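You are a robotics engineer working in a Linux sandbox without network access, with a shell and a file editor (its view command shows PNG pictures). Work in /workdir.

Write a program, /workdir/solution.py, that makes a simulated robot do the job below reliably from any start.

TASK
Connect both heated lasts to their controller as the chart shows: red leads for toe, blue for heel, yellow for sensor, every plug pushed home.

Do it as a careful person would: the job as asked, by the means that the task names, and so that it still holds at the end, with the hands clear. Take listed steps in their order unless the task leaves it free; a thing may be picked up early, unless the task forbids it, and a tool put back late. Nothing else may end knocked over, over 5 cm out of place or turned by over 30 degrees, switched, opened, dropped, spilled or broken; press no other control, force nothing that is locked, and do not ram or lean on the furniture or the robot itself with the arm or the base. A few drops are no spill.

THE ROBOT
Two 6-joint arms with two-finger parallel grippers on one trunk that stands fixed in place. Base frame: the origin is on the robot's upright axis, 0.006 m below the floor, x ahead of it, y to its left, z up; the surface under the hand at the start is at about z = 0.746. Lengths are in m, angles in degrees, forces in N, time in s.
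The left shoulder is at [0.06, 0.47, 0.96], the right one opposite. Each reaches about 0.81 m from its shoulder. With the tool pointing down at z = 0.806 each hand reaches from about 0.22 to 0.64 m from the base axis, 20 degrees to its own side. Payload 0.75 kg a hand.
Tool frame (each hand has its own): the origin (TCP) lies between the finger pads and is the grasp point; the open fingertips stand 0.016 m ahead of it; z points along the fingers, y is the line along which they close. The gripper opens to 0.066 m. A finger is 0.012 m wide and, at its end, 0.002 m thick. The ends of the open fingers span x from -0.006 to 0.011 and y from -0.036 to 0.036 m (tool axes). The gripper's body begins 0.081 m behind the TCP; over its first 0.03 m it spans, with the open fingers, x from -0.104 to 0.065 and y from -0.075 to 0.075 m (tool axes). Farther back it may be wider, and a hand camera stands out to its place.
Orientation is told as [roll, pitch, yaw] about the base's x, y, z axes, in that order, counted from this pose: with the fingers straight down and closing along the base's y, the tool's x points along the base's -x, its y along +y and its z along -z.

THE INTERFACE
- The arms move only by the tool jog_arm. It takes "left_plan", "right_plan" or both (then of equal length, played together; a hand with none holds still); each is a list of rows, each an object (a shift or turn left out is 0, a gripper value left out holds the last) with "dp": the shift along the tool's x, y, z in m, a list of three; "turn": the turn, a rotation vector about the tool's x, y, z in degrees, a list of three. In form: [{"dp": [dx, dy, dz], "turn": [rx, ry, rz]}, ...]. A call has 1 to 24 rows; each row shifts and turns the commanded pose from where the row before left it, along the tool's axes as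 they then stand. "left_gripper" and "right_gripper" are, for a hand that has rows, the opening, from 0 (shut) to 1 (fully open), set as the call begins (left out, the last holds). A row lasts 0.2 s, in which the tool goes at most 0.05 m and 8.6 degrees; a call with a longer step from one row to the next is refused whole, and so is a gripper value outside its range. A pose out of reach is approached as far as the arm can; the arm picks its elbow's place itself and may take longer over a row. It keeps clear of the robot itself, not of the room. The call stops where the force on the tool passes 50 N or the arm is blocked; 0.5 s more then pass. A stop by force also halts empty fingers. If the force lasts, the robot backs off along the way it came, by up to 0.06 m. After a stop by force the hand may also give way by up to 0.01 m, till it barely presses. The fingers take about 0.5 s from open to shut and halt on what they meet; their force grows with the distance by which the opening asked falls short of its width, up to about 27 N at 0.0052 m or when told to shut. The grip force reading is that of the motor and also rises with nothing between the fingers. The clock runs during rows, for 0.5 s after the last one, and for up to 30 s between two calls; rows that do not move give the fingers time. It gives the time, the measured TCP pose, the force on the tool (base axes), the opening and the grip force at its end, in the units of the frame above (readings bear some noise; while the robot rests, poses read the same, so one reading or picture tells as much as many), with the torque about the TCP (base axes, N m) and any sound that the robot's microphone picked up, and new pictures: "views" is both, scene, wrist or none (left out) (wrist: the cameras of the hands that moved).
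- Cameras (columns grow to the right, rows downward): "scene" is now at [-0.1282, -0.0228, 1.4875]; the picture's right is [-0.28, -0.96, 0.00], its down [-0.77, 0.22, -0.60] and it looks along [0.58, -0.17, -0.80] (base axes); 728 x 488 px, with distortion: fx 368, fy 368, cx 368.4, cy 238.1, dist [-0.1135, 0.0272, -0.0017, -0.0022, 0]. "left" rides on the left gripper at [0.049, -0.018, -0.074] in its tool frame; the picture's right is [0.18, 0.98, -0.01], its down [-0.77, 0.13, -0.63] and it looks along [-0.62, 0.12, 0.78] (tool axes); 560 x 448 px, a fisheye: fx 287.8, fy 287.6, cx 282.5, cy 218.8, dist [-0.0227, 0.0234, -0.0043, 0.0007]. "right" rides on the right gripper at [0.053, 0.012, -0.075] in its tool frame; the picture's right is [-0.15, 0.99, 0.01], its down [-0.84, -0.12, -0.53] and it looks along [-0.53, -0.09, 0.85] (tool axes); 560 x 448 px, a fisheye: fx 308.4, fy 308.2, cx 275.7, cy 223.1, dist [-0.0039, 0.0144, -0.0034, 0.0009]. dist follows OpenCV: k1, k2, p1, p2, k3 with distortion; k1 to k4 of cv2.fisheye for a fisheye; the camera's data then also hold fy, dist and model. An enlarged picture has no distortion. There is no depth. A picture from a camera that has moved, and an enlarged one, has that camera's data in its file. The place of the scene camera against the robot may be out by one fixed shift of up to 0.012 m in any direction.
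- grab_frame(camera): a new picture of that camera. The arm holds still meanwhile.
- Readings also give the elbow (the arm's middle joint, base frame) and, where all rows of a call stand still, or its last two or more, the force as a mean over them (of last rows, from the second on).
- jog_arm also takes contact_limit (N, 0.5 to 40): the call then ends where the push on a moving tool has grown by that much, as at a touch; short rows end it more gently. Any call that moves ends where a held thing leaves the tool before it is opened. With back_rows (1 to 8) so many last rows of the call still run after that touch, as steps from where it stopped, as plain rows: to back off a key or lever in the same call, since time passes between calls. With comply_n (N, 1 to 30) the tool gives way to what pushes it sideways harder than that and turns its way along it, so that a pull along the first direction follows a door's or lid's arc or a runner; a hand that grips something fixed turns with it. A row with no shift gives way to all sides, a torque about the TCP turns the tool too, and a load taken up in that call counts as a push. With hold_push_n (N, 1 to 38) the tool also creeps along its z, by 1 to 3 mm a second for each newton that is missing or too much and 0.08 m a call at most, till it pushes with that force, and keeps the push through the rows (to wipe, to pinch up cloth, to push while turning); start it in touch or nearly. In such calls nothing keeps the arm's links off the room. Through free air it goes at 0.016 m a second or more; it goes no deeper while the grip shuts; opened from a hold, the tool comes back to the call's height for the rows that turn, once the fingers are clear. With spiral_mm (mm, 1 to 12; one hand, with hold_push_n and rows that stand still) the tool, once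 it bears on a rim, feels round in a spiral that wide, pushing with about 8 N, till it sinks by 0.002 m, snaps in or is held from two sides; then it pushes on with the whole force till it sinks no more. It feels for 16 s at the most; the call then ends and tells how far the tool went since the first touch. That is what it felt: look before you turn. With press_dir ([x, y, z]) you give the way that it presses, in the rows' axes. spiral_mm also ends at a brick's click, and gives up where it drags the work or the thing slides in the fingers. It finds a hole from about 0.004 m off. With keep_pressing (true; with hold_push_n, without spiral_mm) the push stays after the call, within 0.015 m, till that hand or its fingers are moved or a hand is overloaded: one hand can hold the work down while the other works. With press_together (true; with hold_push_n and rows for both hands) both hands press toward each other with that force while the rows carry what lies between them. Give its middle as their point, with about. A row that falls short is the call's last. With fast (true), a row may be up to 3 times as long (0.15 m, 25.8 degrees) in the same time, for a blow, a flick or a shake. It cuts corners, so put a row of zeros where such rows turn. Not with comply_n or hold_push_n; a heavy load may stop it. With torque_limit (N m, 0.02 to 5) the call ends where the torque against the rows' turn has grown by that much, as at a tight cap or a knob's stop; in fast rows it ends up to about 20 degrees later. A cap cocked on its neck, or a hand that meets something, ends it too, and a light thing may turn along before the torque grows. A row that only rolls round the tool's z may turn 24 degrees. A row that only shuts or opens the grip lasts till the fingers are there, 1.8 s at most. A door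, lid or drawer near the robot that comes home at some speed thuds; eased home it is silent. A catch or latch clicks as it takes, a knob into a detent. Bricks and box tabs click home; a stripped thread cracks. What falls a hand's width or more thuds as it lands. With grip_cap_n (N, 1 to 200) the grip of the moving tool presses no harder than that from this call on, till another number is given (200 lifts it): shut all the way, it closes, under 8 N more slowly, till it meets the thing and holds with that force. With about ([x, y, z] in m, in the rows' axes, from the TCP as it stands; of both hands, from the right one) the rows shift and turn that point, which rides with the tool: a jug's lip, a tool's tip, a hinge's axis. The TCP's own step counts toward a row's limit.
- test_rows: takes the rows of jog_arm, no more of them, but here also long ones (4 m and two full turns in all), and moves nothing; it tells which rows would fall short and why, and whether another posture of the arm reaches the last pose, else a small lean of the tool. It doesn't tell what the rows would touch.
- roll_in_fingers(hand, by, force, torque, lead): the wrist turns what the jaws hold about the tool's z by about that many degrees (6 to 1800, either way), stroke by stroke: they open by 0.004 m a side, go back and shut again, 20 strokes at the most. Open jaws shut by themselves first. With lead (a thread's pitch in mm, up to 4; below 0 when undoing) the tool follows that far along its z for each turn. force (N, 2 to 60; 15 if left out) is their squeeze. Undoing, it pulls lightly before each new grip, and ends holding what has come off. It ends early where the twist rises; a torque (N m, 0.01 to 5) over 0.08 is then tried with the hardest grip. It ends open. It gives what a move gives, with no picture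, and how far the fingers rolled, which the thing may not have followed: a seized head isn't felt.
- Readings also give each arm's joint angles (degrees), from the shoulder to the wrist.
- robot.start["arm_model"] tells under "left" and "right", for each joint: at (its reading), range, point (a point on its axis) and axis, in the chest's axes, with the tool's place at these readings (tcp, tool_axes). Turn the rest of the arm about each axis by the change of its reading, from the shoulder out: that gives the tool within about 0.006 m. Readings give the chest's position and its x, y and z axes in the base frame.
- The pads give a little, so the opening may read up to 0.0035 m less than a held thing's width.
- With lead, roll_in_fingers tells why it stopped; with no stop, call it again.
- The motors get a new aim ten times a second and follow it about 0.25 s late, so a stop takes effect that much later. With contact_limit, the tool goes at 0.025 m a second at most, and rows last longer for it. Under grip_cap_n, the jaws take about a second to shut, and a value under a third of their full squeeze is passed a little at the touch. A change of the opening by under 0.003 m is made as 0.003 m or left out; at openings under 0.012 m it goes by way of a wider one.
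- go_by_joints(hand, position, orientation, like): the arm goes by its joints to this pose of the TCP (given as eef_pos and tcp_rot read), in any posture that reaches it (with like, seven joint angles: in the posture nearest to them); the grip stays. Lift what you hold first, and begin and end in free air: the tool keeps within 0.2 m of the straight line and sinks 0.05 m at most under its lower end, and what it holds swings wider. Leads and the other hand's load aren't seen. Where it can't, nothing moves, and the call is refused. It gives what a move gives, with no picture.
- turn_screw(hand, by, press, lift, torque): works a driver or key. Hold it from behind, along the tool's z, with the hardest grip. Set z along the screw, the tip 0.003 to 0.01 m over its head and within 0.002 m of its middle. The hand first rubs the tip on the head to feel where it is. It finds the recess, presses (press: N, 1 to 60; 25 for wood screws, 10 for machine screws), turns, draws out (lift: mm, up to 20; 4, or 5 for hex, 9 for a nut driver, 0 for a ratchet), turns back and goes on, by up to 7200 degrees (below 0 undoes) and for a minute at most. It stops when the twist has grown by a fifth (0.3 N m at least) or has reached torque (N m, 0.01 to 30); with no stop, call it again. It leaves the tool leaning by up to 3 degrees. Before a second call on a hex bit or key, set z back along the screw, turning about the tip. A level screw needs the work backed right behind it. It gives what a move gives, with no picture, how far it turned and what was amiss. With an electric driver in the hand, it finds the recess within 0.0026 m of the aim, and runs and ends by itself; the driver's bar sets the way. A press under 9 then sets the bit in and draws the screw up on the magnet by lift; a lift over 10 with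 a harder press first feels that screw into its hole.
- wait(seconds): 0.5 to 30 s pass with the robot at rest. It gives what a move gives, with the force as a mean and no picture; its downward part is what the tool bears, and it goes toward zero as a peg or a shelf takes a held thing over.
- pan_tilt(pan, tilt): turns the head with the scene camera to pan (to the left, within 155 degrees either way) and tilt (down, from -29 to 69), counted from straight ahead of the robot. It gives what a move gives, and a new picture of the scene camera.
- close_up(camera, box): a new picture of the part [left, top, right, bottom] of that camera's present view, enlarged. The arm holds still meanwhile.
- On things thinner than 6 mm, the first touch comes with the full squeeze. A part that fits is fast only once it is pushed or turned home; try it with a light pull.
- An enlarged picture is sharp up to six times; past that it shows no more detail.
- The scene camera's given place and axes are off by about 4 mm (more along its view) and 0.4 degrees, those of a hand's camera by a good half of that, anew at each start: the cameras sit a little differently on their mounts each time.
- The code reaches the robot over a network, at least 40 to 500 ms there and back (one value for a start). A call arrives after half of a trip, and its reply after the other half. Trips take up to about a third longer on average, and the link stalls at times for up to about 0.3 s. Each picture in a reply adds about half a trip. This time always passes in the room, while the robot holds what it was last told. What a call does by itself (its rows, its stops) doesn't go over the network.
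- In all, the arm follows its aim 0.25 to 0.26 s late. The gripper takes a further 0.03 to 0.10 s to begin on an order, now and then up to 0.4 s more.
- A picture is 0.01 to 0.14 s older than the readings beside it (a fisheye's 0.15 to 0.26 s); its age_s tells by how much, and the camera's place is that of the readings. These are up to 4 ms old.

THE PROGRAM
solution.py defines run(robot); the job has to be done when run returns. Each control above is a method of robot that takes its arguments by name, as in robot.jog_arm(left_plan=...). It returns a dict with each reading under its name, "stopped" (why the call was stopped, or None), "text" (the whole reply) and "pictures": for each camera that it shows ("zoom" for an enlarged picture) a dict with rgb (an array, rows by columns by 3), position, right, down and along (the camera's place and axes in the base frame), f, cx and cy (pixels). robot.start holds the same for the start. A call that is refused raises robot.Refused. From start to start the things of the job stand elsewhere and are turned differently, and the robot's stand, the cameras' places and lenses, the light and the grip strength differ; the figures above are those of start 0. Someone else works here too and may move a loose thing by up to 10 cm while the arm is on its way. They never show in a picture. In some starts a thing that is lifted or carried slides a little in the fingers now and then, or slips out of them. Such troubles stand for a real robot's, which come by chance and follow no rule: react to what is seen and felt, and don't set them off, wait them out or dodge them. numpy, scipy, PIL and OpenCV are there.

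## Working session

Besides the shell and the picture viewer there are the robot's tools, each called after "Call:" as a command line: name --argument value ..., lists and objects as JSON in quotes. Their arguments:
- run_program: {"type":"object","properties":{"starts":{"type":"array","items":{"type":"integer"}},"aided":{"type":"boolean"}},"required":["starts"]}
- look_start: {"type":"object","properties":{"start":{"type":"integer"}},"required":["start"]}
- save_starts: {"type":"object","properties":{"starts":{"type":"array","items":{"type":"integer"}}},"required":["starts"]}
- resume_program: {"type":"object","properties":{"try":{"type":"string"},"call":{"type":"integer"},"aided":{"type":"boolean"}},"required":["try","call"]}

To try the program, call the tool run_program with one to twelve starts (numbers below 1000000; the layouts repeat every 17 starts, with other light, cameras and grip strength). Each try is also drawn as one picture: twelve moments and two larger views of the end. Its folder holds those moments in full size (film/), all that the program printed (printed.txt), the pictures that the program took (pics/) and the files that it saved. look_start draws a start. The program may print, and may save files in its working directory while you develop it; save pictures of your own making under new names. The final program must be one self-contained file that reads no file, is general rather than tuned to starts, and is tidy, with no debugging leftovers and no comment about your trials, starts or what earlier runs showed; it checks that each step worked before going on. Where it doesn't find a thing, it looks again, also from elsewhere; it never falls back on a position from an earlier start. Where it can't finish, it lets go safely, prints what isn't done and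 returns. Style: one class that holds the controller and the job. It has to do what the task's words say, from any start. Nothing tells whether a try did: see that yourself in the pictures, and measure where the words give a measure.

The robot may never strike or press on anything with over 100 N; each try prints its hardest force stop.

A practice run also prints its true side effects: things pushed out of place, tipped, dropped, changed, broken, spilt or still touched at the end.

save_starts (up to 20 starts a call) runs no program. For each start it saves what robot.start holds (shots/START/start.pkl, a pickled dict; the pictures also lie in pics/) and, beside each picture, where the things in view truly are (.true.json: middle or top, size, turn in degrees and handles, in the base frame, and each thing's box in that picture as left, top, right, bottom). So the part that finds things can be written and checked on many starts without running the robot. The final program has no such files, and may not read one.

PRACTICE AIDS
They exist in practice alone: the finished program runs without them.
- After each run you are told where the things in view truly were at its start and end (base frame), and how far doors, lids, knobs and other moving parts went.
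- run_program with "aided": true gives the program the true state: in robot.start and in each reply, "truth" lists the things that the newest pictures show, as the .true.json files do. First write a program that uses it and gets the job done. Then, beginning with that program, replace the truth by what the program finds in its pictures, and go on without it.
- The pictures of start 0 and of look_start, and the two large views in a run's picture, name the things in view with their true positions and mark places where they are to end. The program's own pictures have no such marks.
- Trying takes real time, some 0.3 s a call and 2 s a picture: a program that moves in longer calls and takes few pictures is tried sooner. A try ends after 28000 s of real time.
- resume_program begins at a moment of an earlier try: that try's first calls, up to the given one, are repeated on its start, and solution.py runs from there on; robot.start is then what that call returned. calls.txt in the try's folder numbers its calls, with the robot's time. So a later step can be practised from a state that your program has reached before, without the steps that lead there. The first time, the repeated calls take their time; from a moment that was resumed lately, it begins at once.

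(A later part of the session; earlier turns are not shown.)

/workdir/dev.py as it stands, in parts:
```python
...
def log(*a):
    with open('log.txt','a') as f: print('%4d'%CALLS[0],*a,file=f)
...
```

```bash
s=s.replace("def best_roll(self, hand, socket, held):","def best_roll(self, hand, socket, held, give=0.0):").replace("@ tool, 0.016) for back","@ tool, 0.016, give) for back")
s=s.replace("def follow(self, hand, poses, pace=1.0, opening=None):","def follow(self, hand, poses, pace=1.0, opening=None, learn=True):").replace("if np.abs(miss[:3]).max() < np.radians(0.7):","if learn and np.abs(miss[:3]).max() < np.radians(0.7):")
s=s.replace("        self.clutter = np.zeros((0, 3))\n","        self.clutter = np.zeros((0, 3))\n        self.reach_costs = {}\n")
open('/workdir/job.py','w').write(s)
s=open('/workdir/vis.py').read()
s=s.replace("OPENING = 0.028\n","OPENING = 0.028\nFINGER_POINTS = 24\nMOST_SETBACKS = 6\n").replace("import itertools\n","import functools\nimport itertools\n")
s=s.replace("sizes=(0.87, 1.0, 1.15)","sizes=(0.93, 1.0, 1.08)")
open('/workdir/vis.py','w').write(s)
s=open('/workdir/arm.py').read()
s=s.replace("def hand_points(","@functools.cache\ndef hand_points(")
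s=s.replace('''def spare_reach''','''def true_tool(shoulder, q, errors):
    """Where the tool truly is when the joints read q."""
    return forward(shoulder + errors[:3], q + errors[3:9] + errors[9:15] * forward(shoulder, q)[1][2])[0]


def row_count(start, end):
    """How many rows at full speed lie between two poses."""
    step = untwist(inverse(start) @ end)
    return max(np.linalg.norm(step[:3]) / 0.03, np.linalg.norm(step[3:]) / np.radians(7))


def spare_reach''')
open('/workdir/arm.py','w').write(s)
EOF
cat >> lead.py <<'EOF'


def partner(socket):
    """The socket that the chart joins to this one."""
    return socket + 3 if socket % 6 < 3 else socket - 3


def pair_ends(view, colour, ends):
    """Groups cable ends of one colour into leads, each with its cable's course in the top view."""
    covered = np.maximum.reduce([layers(view)[other] for other in COLOURS]) > 0.3
    covered[int(view["cy"] + (view["position"][0] - DECK_SHADOW) * 1000):] = True
    support = np.maximum(cable_map(view, colour), 0.45 * covered)
    traces = [trace_cable(view, support, *end.start) for end in ends]
    links = []
    for i, j in itertools.permutations(range(len(ends)), 2):
        course, cost = cable_course(traces[i], ends[j].start)
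        if None not in (ends[i].socket, ends[j].socket):
            cost = -1 if ends[i].socket == partner(ends[j].socket) else 1
        links.append((cost, i, j, course))
    pairs, free = [], set(range(len(ends)))
    for cost, i, j, course in sorted(links, key=lambda link: link[0]):
        if cost < 0.55 and {i, j} <= free:
            free -= {i, j}
            pairs.append(([ends[i], ends[j]], course))
    for i in free:
        course, cost = cable_course(traces[i])
        if cost < 0.6 or ends[i].socket is not None:
            pairs.append(([ends[i]], course))
    return pairs


def lift_course(course, ends, eye, bench):
    """Points on top of a cable, from its course in the top view; it rises toward a filled socket."""
    along = np.arange(len(course)) * TRACE_STEP
    rise = np.zeros(len(course))
    for end, distance in zip(ends, (along, along[::-1])):
        if end.socket is not None:
            rise = np.maximum(rise, (SOCKET_HEIGHT - 0.002) * ease(1 - distance / 0.14))
    points = np.c_[course.real, course.imag, np.full(len(course), bench + BODY[2])]
    return points + (eye - points) * ((rise - 0.0025) / (eye[2] - bench))[:, None]


def lead_points(lead, taken):
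    """Points on top of a lead, without the end that is to be taken and the cable next to it."""
    course = lead.course
    if any(end is taken for end in lead.ends):
        course = course[25:] if taken is lead.ends[0] else course[:-25]
    top = np.array([[x, y, 1] for x in (-1, -0.5, 0, 0.5, 1) for y in (-1, 1)] + [[-1.5, 0, 0.5], [1.7, 0, 0.4]]) * BODY
    return np.concatenate([course] + [apply(end.plug, top) for end in lead.ends if end is not taken])


def other_things(view, leads, bench, panel):
    """Points on the coloured things before the sockets that belong to no lead."""
    tint = np.maximum.reduce([layers(view)[colour] for colour in COLOURS]).astype(np.float32)
    blobs = cv2.morphologyEx(tint, cv2.MORPH_TOPHAT, np.ones((41, 41))) > 0.25
    blobs = cv2.morphologyEx(blobs.astype(np.uint8), cv2.MORPH_OPEN, np.ones((9, 9)))
    spots = np.argwhere(blobs[::4, ::4])[:, ::-1] * 4
    if not len(spots):
        return np.zeros((0, 3))
    points = on_plane(camera_pose(view), rays(view, spots), 2, bench + 0.012)
    local = apply(inverse(panel), points)
    points = points[(local[:, 0] > BENCH_FRONT) & ((local[:, 0] < -0.015) | (local[:, 1] > 0.45))]
    for end in (end for lead in leads for end in lead.ends):
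        points = points[np.any(np.abs(apply(inverse(end.plug), points)) > [0.023, 0.019, 1], axis=1)]
    return np.r_[points, points + [0, 0, 0.014]]
EOF
sed -i 's/^BENCH_FRONT, BENCH_SIDE = -0.28, 0.47/BENCH_FRONT, BENCH_SIDE = -0.28, 0.47\nDECK_SHADOW = 0.24/' vis.py
cat > dev.py <<'EOF'


# ---- dev hooks
import pickle,sys,time,traceback
from PIL import Image
np.set_printoptions(precision=1,suppress=True,linewidth=220)
CALLS=[0];NN=[0];T0=time.time()
def log(*a):
    with open('log.txt','a') as f: print('%4d'%CALLS[0],*a,file=f)
def save(im,tag=''):
    NN[0]+=1;Image.fromarray(im).save('d%04d_%s.jpg'%(CALLS[0],tag),quality=88)
def draw_plug(p,plug,sc,colour,im=None):
    im=p['rgb'].copy() if im is None else im
    for pts,pix in plug_outlines(p,plug,sc):
        m,_=spread(pts,pix,50)
        for x in project(p,apply(plug,m)):
            if abs(x).max()<3000: cv2.circle(im,tuple(np.round(x).astype(int).tolist()),1,(0,255,0),-1)
    x=np.clip(project(p,apply(plug,[(BODY[0]+PIN[colour])*sc,0,0])),-3000,3000)
    cv2.drawMarker(im,tuple(np.round(x).astype(int).tolist()),(255,255,255),cv2.MARKER_CROSS,9)
    return im
def draw_rings(p,C,row,sc,im=None):
    im=p['rgb'].copy() if im is None else im
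    for u in row:
        for r in (RING_OUTER,RING_INNER,0.0002):
            for x in project(p,apply(inverse(C),circle(30)*r*sc+[0,u,0])):
                if abs(x).max()<3000: cv2.circle(im,tuple(np.round(x).astype(int).tolist()),1,(255,0,255),-1)
    return im
def draw_view(V,leads,clutter=()):
    L=V['layers']
    im=np.clip(L['light'],0,1)[...,None]*[70,70,70]+np.clip(L['red'],0,1)[...,None]*[350,0,0]+np.clip(L['blue'],0,1)[...,None]*[0,100,350]+np.clip(L['yellow'],0,1)[...,None]*[250,250,0]
    im=np.ascontiguousarray(np.clip(im,0,255).astype(np.uint8));Ci=inverse(camera_pose(V))
    px=lambda x:tuple(np.round(project(V,apply(Ci,x))).astype(int).tolist())
    for l in leads:
        for x in l.course[::2]: cv2.circle(im,px(x),1,(255,255,255) if len(l.ends)==2 else (255,0,255),-1)
        for e in l.ends: cv2.arrowedLine(im,px(e.plug[:3,3]),px(apply(e.plug,[.03,0,0])),(0,255,0),1,tipLength=.3)
    for x in clutter[:len(clutter)//2]: cv2.circle(im,px(x),0,(0,255,255),-1)
    return im
class Spy:
    def __init__(s,r): s.r=r;s.start=r.start;s.Refused=r.Refused;s.pic=None
    def __getattr__(s,n):
        def f(**k):
            o=getattr(s.r,n)(**k);CALLS[0]+=1
            if o.get('pictures'): s.pic=list(o['pictures'].values())[0]
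            x=[l for l in o['text'].split('\n') if not l.startswith(('left','right','chest','head p','clock','truth','stops so'))]
            if n in('jog_arm','go_by_joints','wait') and (x or o['stopped']): log('   !!',n,o['stopped'],x)
            return o
        return f
LAST={}
def spyfn(name):
    f=globals()[name]
    def g(*a,**k):
        r=f(*a,**k);LAST.setdefault(name,[]).append(r);del LAST[name][:-8];return r
    globals()[name]=g
for n in ('fit_plug','fit_rings','top_view'): spyfn(n)
def mm(T): d=untwist(T);return '%s %s'%(d[:3]*1e3,np.degrees(d[3:]))
def shares(): return [round(float(r[1]),2) for r in LAST.pop('fit_plug',[])]
class Dev(Wiring):
    def calibrate(s,h):
        super().calibrate(h);e=s.arms[h].errors
        log('CAL',h,e[:3]*1e3,np.degrees(e[3:9]),np.degrees(e[10:14]),e[15:18]*1e3,np.degrees(e[18:]),[int((r[1]>.4).sum()) for r in LAST.pop('fit_rings')],'panel',mm(s.panel),round(s.scale,3))
    def dump(s):
        pickle.dump({k:v for k,v in s.__dict__.items() if k not in('robot','state','lenses')}|{'lenses':{k:{a:(b if a!='rgb' else b.shape) for a,b in p.items() if a!='layers'} for k,p in s.lenses.items()}},open('s%04d.pkl'%CALLS[0],'wb'))
    def survey(s,th):
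        s.dump();n=len(LAST.pop('top_view',[]))
        L=super().survey(th);save(draw_view(LAST['top_view'][0],L,s.clutter),'top')
        log('SURVEY',th,'home',sorted(s.home),[l.colour[0]+''.join('o' if e.socket is None else '#' for e in l.ends) for l in L],'t=%d'%(time.time()-T0));return L
    def choose(s,L):
        st=super().choose(L)
        if st: log('STEP',st.hand,st.colour,st.socket,'cost %.1f'%st.cost,'at',mm(inverse(s.panel)@st.plug),'grasp',Rotation.from_matrix(st.grasp[:3,:3]@FINGERS_DOWN).as_euler('yxz',degrees=True),'' if st.place is None else 'SHIFT '+mm(inverse(s.panel)@st.place))
        return st
    def follow(s,h,poses,*a,**k):
        super().follow(h,poses,*a,**k)
        if VERB: log('   mv',(s.tool(h)-poses[-1])[:3,3]*1e3,s.state[h+'_force'],np.degrees(s.arms[h].bias)*10,np.degrees(s.arms[h].stiction[:3])*10)
    def sight_plug(s,h,c,plug,*a):
        try: r=super().sight_plug(h,c,plug,*a)
        except RuntimeError: save(draw_plug(s.robot.pic,inverse(s.camera(h))@plug,s.scale,c),'noplug');log('  noplug',shares());raise
        save(draw_plug(s.robot.pic,inverse(s.camera(h))@r,s.scale,c),'plug');log('  plug',shares(),mm(inverse(plug)@r));return r
    def sight_held(s,h,c,loose=False):
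        b=s.arms[h].held
        try: r=super().sight_held(h,c,loose)
        except RuntimeError: save(draw_plug(s.robot.pic,inverse(s.mount(h))@b,s.scale,c),'noheld');log('  noheld',shares());raise
        if loose: save(draw_plug(r,inverse(s.mount(h))@s.arms[h].held,s.scale,c),'held')
        log('  held',shares(),mm(inverse(b)@s.arms[h].held),s.state[h+'_opening'],s.state[h+'_grasp_force']);return r
    def sight_socket(s,st,mouth,near):
        r=super().sight_socket(st,mouth,near);h=st.hand;p=s.robot.pic
        save(draw_rings(p,inverse(r)@s.camera(h),[0],s.scale,draw_plug(p,inverse(s.mount(h))@s.arms[h].held,s.scale,st.colour)),'ring')
        log('  ring %.2f'%LAST['fit_rings'][-1][1][st.socket],(inverse(mouth)@r)[:3,3]*1e3,'plug',mm(inverse(r)@s.tool(h)@s.arms[h].held));return r
    def push_home(s,h,entered,offset,*a):
        LAST['off']=offset;LAST['tr']=[];o=offset()
        r=super().push_home(h,entered,offset,*a);log('  PUSH',r,o*1e3,' '.join(LAST['tr']),'end',offset()*1e3);return r
    def push(s,h,f,pt):
        if not LAST['tr']: LAST['tr'].append(str(LAST['off']()*1e3))
        try: super().push(h,f,pt)
        finally: LAST['tr'].append('%d:%s'%(round(np.linalg.norm(f)),LAST['off']()*1e3))
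    def recover(s,*a):
        log('  SETBACK',sys.exc_info()[1]);super().recover(*a)
VERB=True
def run(robot):
    d=Dev(Spy(robot))
    try: d.work()
    except Exception: log(traceback.format_exc());raise
    finally: log('END',len(d.home),sorted(d.home),d.setbacks,'t=%d'%(time.time()-T0))
EOF
cat > b.sh <<'EOF'
#!/bin/sh
cd /workdir
cat vis.py lead.py arm.py job.py > core.py
if [ "$1" = final ]; then cp core.py solution.py; else cat core.py dev.py $1 > solution.py; fi
python -c "import ast;ast.parse(open('solution.py').read())"
EOF
chmod +x b.sh; ./b.sh
cat > an12.py <<'EOF'
# offline planner test on saved survey pictures
import pickle,glob,sys,time,os
exec(open('core.py').read());exec(open('dev.py').read())
from dl import load
class R:
    Refused=Exception
for s in map(int,sys.argv[1:]):
    r=R();r.start=pickle.load(open(f'shots/{s}/start.pkl','rb'))
    w=Wiring(r);ps=[load(f) for f in sorted(glob.glob(f'runs/003_start{s}/pics/*zoom.png'))[-2:]]
    w.turn_head=lambda *a:0;w.bench_pictures=lambda:ps
    w.find_panel();t=time.time();L=w.survey(False);t1=time.time();out=[]
    for l in L:
        for e,k in w.sockets_for(l,L):
            th=np.concatenate([w.clutter]+[lead_points(o,e) for o in L]);p=w.plan_direct(e.plug,k,th)
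            o='%d:%s%.1f'%(k,getattr(p,'hand','-')[0],p.cost)
            if p.cost>2.5: q=w.plan_shift(l,e,k,th);o+='(%s%.1f|%.1f)'%(getattr(q,'hand','-')[0],q.cost,min(v for kk,v in w.reach_costs.items() if kk[2]==k))
            out.append((k,o))
    print(s,' '.join(o for _,o in sorted(out)),'t %.1f %.1f'%(t1-t,time.time()-t1))
EOF
python an12.py 1 2 3 4 5 6 7 8 9 10 11 12
```

```text
1 0:l0.3 1:l3.0(l2.9|0.3) 2:-inf(l3.4|0.4) 3:l3.7(l4.8|0.7) 4:r3.5(l4.4|0.4) 5:-inf(r4.0|0.3) 6:r0.2 7:r1.2 8:r0.2 9:r0.9 10:r1.4 11:r1.0 t 0.8 2.1
2 0:l0.4 1:l0.3 2:l0.9 3:l0.5 4:l1.2 5:-inf(r4.2|0.5) 6:r0.3 7:r0.2 8:r0.3 9:r0.9 10:r0.4 t 0.8 0.6
3 0:l1.1 2:-inf(l3.2|0.4) 3:l0.7 4:r3.4(r3.1|0.5) 5:-inf(r3.2|0.3) 6:-inf(r4.2|0.2) 7:r1.2 8:r0.2 9:r2.9(r4.5|0.6) 10:r3.8(r3.2|0.9) 11:-inf(r2.6|0.7) t 0.8 1.8
4 0:l0.2 1:l0.2 2:-inf(l6.1|0.6) 3:r0.8 4:-inf(r3.0|0.5) 5:-inf(r3.5|0.3) 6:r0.4 7:r0.7 8:r0.1 9:r0.6 10:r1.5 11:r0.8 t 0.8 0.7
5 0:l3.2(l4.1|0.3) 1:l1.6 2:-inf(-inf|0.5) 3:l1.0 4:l3.4(l4.0|0.3) 5:-inf(r3.9|0.2) 6:-inf(r3.5|0.2) 7:r0.2 8:r0.2 9:r5.6(r5.1|1.0) 10:r1.0 11:r5.1(r6.3|0.8) t 0.8 1.8
6 0:l1.3 1:l0.5 2:l0.3 3:l0.2 4:l1.1 5:-inf(l4.7|0.7) 6:r0.9 7:-inf(r3.4|0.3) 8:r0.2 9:r0.3 10:-inf(r6.0|0.3) 11:r0.6 t 0.8 1.1
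7 0:-inf(l3.7|0.9) 1:-inf(l4.0|0.4) 2:-inf(l3.3|0.3) 4:-inf(l2.8|0.2) 5:-inf(l3.9|0.4) 6:r0.8 7:r1.1 8:r0.9 9:-inf(r3.0|0.3) 10:r0.3 11:r2.0 t 0.7 1.4
8 0:l1.2 1:l3.3(l2.5|0.3) 2:l0.2 3:l0.1 4:l0.5 5:l0.6 6:r0.5 7:r1.0 8:r0.1 9:r2.3 10:-inf(r4.1|0.3) 11:r0.4 t 0.8 0.6
9 0:l0.7 1:-inf(l3.4|0.4) 2:l0.6 3:l3.3(l2.7|0.3) 4:-inf(l5.0|0.5) 5:l0.8 6:r0.5 7:r0.4 8:r0.2 9:r0.5 10:r0.4 11:r0.5 t 0.8 1.0
10 0:l1.3 1:l0.5 2:-inf(l2.6|0.3) 3:l0.4 4:l1.3 5:-inf(l3.9|0.6) 6:-inf(r4.3|0.4) 7:r3.6(r2.5|0.2) 8:r0.5 9:r1.1 10:r2.1 11:r1.0 t 0.8 1.3
11 0:l1.3 1:l1.0 2:l0.3 3:l0.8 4:-inf(l3.1|0.5) 5:l0.6 6:r1.3 7:r0.9 8:r0.1 9:r1.3 10:r1.7 11:r3.5(r2.6|0.5) t 0.8 0.7
12 0:l0.8 1:-inf(l3.7|0.6) 2:l0.3 3:l1.6 4:l0.4 5:-inf(l4.1|0.8) 6:r0.6 7:r0.6 8:-inf(r3.0|0.2) 9:r1.1 10:r1.2 11:-inf(r3.4|0.3) t 0.8 1.1
```

Call:
run_program --starts '[25]' --aided true

```text
start 25: the program ran to its end; ended at 743 s after 395 calls; force stops 0; side effects: none; picture: runs/015_start25/film.png
truly, at the start (base frame, m): red lead middle [0.289, 0.281, 0.736]; red plug middle [0.292, 0.452, 0.74], turned -110.0 degrees; red plug middle [0.291, 0.111, 0.74], turned -79.0 degrees; blue lead middle [0.348, 0.193, 0.738]; blue plug middle [0.357, 0.354, 0.74], turned -127.0 degrees; blue plug middle [0.433, 0.048, 0.74], turned 94.0 degrees; yellow lead middle [0.349, 0.268, 0.736]; yellow plug middle [0.398, 0.438, 0.74], turned -37.0 degrees; yellow plug middle [0.33, 0.093, 0.74], turned -105.0 degrees; red lead middle [0.308, -0.179, 0.736]; red plug middle [0.255, -0.034, 0.74], turned -11.0 degrees; red plug middle [0.253, -0.326, 0.74], turned -169.0 degrees; blue lead middle [0.438, -0.223, 0.736]; blue plug middle [0.427, -0.05, 0.74], turned -70.0 degrees; blue plug middle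 [0.46, -0.398, 0.74], turned -165.0 degrees; yellow lead middle [0.38, -0.281, 0.736]
truly, at the end (base frame, m): red lead middle [0.406, 0.219, 0.763]; red plug middle [0.489, 0.312, 0.777], turned 6.0 degrees; red plug middle [0.488, 0.122, 0.777], turned -109.0 degrees; blue lead middle [0.41, 0.164, 0.76]; blue plug middle [0.489, 0.265, 0.777], turned 49.0 degrees; blue plug middle [0.488, 0.074, 0.777], turned 134.0 degrees; yellow lead middle [0.41, 0.129, 0.757]; yellow plug middle [0.491, 0.217, 0.777], turned -25.0 degrees; yellow plug middle [0.491, 0.026, 0.777], turned -159.0 degrees; red lead middle [0.408, -0.125, 0.763]; red plug middle [0.488, -0.021, 0.777], turned -10.0 degrees; red plug middle [0.488, -0.212, 0.777], turned 136.0 degrees; blue lead middle [0.406, -0.169, 0.76]; blue plug middle [0.488, -0.069, 0.777], turned -28.0 degrees; blue plug middle [0.488, -0.26, 0.777], turned 138.0 degrees; yellow lead middle [0.405, -0.213, 0.763]
```

```bash
cd /workdir && cat > lg.sh <<'EOF'
#!/bin/sh
# lg.sh RUN [grep pattern]
grep -E "${2:-.}" /workdir/runs/$1/log.txt | sed 's/  */ /g; s/\[ /[/g; s/ \]/]/g; s/\. / /g; s/\.\]/]/g' | cut -c1-${3:-210}
EOF
chmod +x lg.sh; ./lg.sh 015_start25 | head -70
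```

```text
 7 mv [-0.8 0.9 -1.3] [-6.4, 3.7, 3.6] [0.3 -0.5 0.2 2.3 -1.2 -2.9] [2.6 7.5 4.5]
 9 mv [1.2 0.5 1.1] [-4.6, 5.8, 3.6] [-0 -0.3 0.6 3.5 -1.7 -3.3] [2.6 7.5 4.4]
 11 mv [0.3 -0.1 0.7] [-0.1, -0.4, -5.3] [0.6 0.1 -0.3 0.6 -1 -0.8] [2.8 7.4 4.6]
 13 mv [1.2 -0.2 2.8] [7.1, -5.8, -3.2] [0.7 1.2 -0.2 -1.5 -0.9 2.2] [2.8 7.2 4.6]
 15 mv [-0.4 1.5 -1.9] [1.9, -1.7, 3.2] [0.3 0.4 0 0.5 -0.9 -0.5] [2.9 7 4.7]
 17 mv [1.2 0.9 -0.4] [-4.9, 5.1, 3.2] [-0.2 -0.2 0.3 0.3 -1.7 -1.3] [2.8 6.9 4.6]
 19 mv [-0.6 0.5 0.7] [0.5, -0.9, -4.2] [-0.5 1.7 -0.7 0.2 -0.2 0] [2.7 6.5 4.8]
 20 CAL left [-1.9 6 1.7] [0.7 -0.1 0.6 -2.3 -3.6 0.1] [0.2 -0.1 -0.5 -0.3] [0.5 0.7 0.9] [0 0 0] [5, 5, 3, 4, 3, 8] panel [509.5 9.5 778.2] [0 0 -0] 1.037
 21 mv [0.2 -1 -0] [-4.0, -3.6, 3.7] [0 -0.3 0.9 -3 -1.8 3] [2.5 7.5 4.3]
 23 mv [-0.1 -0.7 0.7] [-4.1, -5.6, 4.5] [-0 0.2 0.3 -2.1 -2.3 2.7] [2.5 7.7 4.4]
 25 mv [0.7 0.4 2.7] [0.4, 1.5, -4.7] [-0.1 1.6 -0.1 -1.1 -1.7 1.9] [2.5 7.3 4.5]
 27 mv [0.2 0.3 0] [6.6, 6.1, -2.9] [-0.3 1.5 -0.2 0.4 -1.4 -1] [2.6 7.4 4.5]
 29 mv [-0.6 -1.6 -3.6] [0.7, 0.4, 3.4] [-0.3 -0.5 -0.3 0.2 -2 0.1] [2.6 6.9 4.5]
 36 mv [1 -0.9 0.8] [2.0, -0.4, 4.2] [0.7 -0 -0.2 0.9 -1.2 -0.3] [2.6 7 4.5]
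 40 mv [-1 0.4 2.3] [6.1, -0.9, 3.7] [0.7 1.9 -0.2 0.7 -1.3 1.2] [2.6 6.6 4.5]
 41 CAL right [5.2 6.7 4.1] [0.7 0.1 -0.1 -1.4 -1 -3.5] [-0.2 -0.6 1 -0.7] [1.5 -0.9 -0.9] [0.1 0 -0] [6, 5, 3, 4, 3, 5] panel [509.5 9.5 778.2] [0 0 -0] 1.037
 44 SURVEY False home [] ['roo', 'roo', 'boo', 'boo', 'yoo', 'yoo'] t=77
 44 STEP right blue 7 cost 0.7 at [-78.8 -51.1 -34.2] [0 0 78.1] grasp [-40 0 -0] 
 46 mv [-1 0.7 0.4] [-6.5, -4.8, 5.0] [0.4 2 0.1 1.7 -2.1 -1.7] [2.5 6.6 4.4]
 47 plug [0.87] [0.9 -2.7 -0.3] [1.7 0.6 -0.6]
 48 mv [0.1 0.4 0.6] [-3.7, -4.1, 5.5] [0.4 2.2 0.5 3.1 -2.2 -4] [2.5 6.6 4.3]
 49 plug [0.75] [0.7 -0.4 -0.6] [-1.3 -0.5 -0.4]
 50 mv [-0.2 0.7 0.6] [-4.0, -3.6, 5.2] [0.4 2.2 0.8 3.2 -2.8 -4.5] [2.5 6.6 4.3]
 52 mv [-0.6 -0.7 -2.8] [7.0, 5.4, -7.4] [0.5 1.3 0 0.2 -2.2 -1.5] [2.5 6.8 4.1]
 53 held [0.86, 0.84] [-1 -0.3 0] [0.1 -0 -0.4] 0.0138 33.0
 55 mv [-0.7 0.2 -1.2] [-5.8, -6.5, 3.5] [0.6 1 0.1 -1.3 -1.7 1] [2.5 6.8 4.1]
 56 held [0.88] [-0.6 0.2 0.2] [-0.7 0.3 0.4] 0.0138 33.3
 56 ring 0.48 [0 0 0.2] plug [-55 0.3 -1.2] [-0.9 0.6 0.7]
 57 mv [0.1 0.3 0.1] [-6.0, -7.5, 2.8] [0.5 0.9 0.6 -1.8 -2 1.4] [2.5 6.7 4]
 58 held [0.88] [-0.1 -0 0] [0.4 -0 -0.2] 0.0138 33.3
 58 ring 0.38 [-0 -0.4 0.4] plug [-35.7 0.7 -0.3] [0.4 -0 -0.3]
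 59 mv [-0.2 0.1 -0.1] [-6.2, -7.6, 3.4] [0.4 1 -0.1 -0.5 -1.5 -1.5] [2.5 6.8 4.1]
 60 mv [0.3 1.6 0.3] [-6.7, -8.5, 3.5] [0.1 0.8 0.2 1.3 -0.8 -2.2] [2.6 6.7 4.1]
 61 mv [0.6 1.3 0.5] [-1.5, 0.0, -1.2] [0.1 0.8 0.2 2.7 0.3 -2.9] [2.6 6.7 4.1]
 62 mv [-1.1 0.7 -0.4] [-6.9, -8.0, 2.6] [0.1 0.8 -0.1 2.6 0.6 -4] [2.6 6.7 4.1]
 63 mv [-4.7 1.3 -0.5] [-13.8, -13.7, 6.8] [0.1 0.8 -0.1 2.6 0.6 -4] [2.6 6.7 4.1]
 66 !! jog_arm None ['heard: snap']
 67 PUSH True [-2.6 0.7 -0.4] [-0.8 1.1 -0.7] 6:[2.1 0.7 -0.3] 11:[4.3 0.7 -0.5] 15:[8.6 0.6 -0.5] end [8.3 0.6 -0.2]
 69 mv [0.1 0.3 -2.6] [6.8, 9.9, -5.9] [0.1 -0.5 0.4 3 1 -5.1] [2.6 7 4.2]
 70 mv [-1.1 1.3 0.9] [0.7, 1.1, -4.0] [-0.4 1.6 -0.7 2.4 1.7 -5] [2.7 6.5 4.5]
 74 SURVEY False home [7] ['roo', 'roo', 'b#o', 'boo', 'yoo', 'yoo'] t=139
 74 STEP right blue 10 cost 0.2 at [-79.7 -344.6 -34.2] [0 0 -58.9] grasp [-40 0 -0] 
 75 mv [-1.2 -1.8 -1.5] [-4.4, -3.7, 3.2] [-0.3 -0 0.2 1.3 -0.6 -2] [2.7 6.1 4.3]
 76 plug [0.9] [-0.4 0.7 -1.7] [0.7 1.2 -2.6]
 77 mv [-0.2 -1.1 -1] [-5.2, -4.0, 3.2] [-0.3 -1.2 0.8 1.6 -1.9 -0.4] [2.7 5.9 4.1]
 78 plug [0.93] [0.1 0.2 -0.1] [-0.1 -0.3 -0.1]
 79 mv [-1.4 -0.8 0.4] [-4.7, -2.7, 5.5] [-0.3 -0.9 0.4 0.7 -2.9 1.5] [2.7 5.9 4.2]
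 81 mv [-1.2 -0.8 -1.5] [5.9, 4.3, -7.2] [-0.2 -1.5 0.1 0.1 -2.9 1.2] [2.7 6.1 4.2]
 82 held [0.83, 0.86] [0 -0.1 -0.2] [0.6 -0.6 -0.5] 0.0138 33.4
 83 mv [0.3 0.5 1.3] [-4.0, -2.7, 4.3] [-0.4 -1 -0.1 1.2 -3.3 0.4] [2.7 6.2 4.2]
 84 held [0.84] [-0.3 0 0.1] [-0.7 0.3 -0.5] 0.0138 32.4
 84 ring 0.41 [0.1 0.2 0.9] plug [-53.7 0.4 0.5] [-0.6 0.1 -0.4]
 85 mv [0.8 -0.3 0.6] [-3.6, -1.6, 5.3] [-0.2 -0.9 -0.3 4 -3.7 -2.3] [2.7 6.2 4.2]
 86 held [0.86] [-0.3 0 0.1] [0.1 -0 -0] 0.0138 32.6
 86 ring 0.34 [0 -0.3 0] plug [-35 0.1 0.8] [0.2 -0.3 -0]
 87 mv [0.6 0.4 1.3] [-6.4, -3.6, 3.2] [0.1 -0.3 0.1 2.7 -3 -2.6] [2.6 6.4 4.2]
 88 mv [0.7 -0.1 0.2] [-6.1, -3.9, 2.8] [0.1 -0.3 0.8 -0.1 -2.6 -1.5] [2.6 6.4 4]
 89 mv [-2.8 0.2 0.2] [-11.9, -4.3, 8.1] [0.1 -0.3 0.8 -0.1 -2.6 -1.5] [2.6 6.4 4]
 92 !! jog_arm None ['heard: snap']
 93 PUSH True [-2.8 -0.3 0.2] [1.1 0.2 0.1] 6:[4.3 -0.2 0.5] 11:[7.6 -0 0.4] 15:[9.3 -0 0.2] end [9 -0.1 0.4]
 95 mv [-0.5 0.9 0] [6.4, 3.7, -5.7] [-0.3 -0.2 0.5 1.4 -2.6 -3.6] [2.5 6.4 3.9]
 96 mv [-1.1 1.2 0.5] [0.7, 0.6, -5.3] [-0.3 -0.2 0.5 1.4 -2.6 -3.6] [2.5 6.4 3.9]
 100 SURVEY False home [7, 10] ['roo', 'roo', 'b##', 'boo', 'yoo', 'yoo'] t=188
 100 STEP left yellow 2 cost 0.2 at [-107.3 433.5 -34.2] [0 0 71.5] grasp [-40 0 -0] 
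 101 mv [-1.5 0.8 -1.4] [-5.2, 3.4, 4.8] [-0.4 0.5 -0.5 0.9 -1.4 -2] [2.7 6.2 4.8]
 102 plug [0.91] [-1.9 -1.6 -0.4] [0.4 0.6 2.1]
 103 mv [-0.3 0.4 -1.3] [-5.0, 4.0, 3.4] [-0.4 -0.7 -0.2 0.3 -1.9 -1.8] [2.7 5.9 4.7]
 104 plug [0.94] [0.5 -0.2 -0.6] [-0.6 -0.5 -0.1]
 105 mv [-0.7 0.5 -0.5] [-5.6, 2.1, 5.4] [-0.4 -1.2 -0.1 0.5 -2.6 -2.2] [2.7 5.8 4.7]
 107 mv [0.3 0.5 -0.3] [6.5, -2.0, -7.0] [-0.3 -1.6 -0.4 -1 -2.5 0.5] [2.6 5.9 4.6]
```

```bash
cd /workdir && ls && wc -l vis.py lead.py arm.py job.py dev.py && cat b.sh lg.sh && ls runs/015_start25 | head -30
```

```text
an0.py
an1.py
an10.py
an11.py
an12.py
an2.py
an3.py
an4.py
an5.py
an6.py
an7.py
an8.py
an9.py
arm.py
b.sh
core.py
dat.py
dev.py
dl.py
dv.py
exp.py
exp2.py
job.py
kin.py
lay.pkl
lead.py
lg.sh
mont.py
pics
plot.py
runs
shots
solution.py
start0
v
vis.py
xlib.py
  433 vis.py
  173 lead.py
   87 arm.py
  615 job.py
  102 dev.py
 1410 total
#!/bin/sh
cd /workdir
cat vis.py lead.py arm.py job.py > core.py
if [ "$1" = final ]; then cp core.py solution.py; else cat core.py dev.py $1 > solution.py; fi
python -c "import ast;ast.parse(open('solution.py').read())"
#!/bin/sh
# lg.sh RUN [grep pattern]
grep -E "${2:-.}" /workdir/runs/$1/log.txt | sed 's/  */ /g; s/\[ /[/g; s/ \]/]/g; s/\. / /g; s/\.\]/]/g' | cut -c1-${3:-210}
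calls.txt
d0044_top.jpg
d0047_plug.jpg
d0049_plug.jpg
d0053_held.jpg
d0056_ring.jpg
d0058_ring.jpg
d0074_top.jpg
d0076_plug.jpg
d0078_plug.jpg
d0082_held.jpg
d0084_ring.jpg
d0086_ring.jpg
d0100_top.jpg
d0102_plug.jpg
d0104_plug.jpg
d0108_held.jpg
d0110_ring.jpg
d0112_ring.jpg
d0126_top.jpg
d0129_plug.jpg
d0131_plug.jpg
d0135_held.jpg
d0138_ring.jpg
d0140_ring.jpg
d0155_top.jpg
d0157_plug.jpg
d0159_plug.jpg
d0163_held.jpg
d0165_ring.jpg
```

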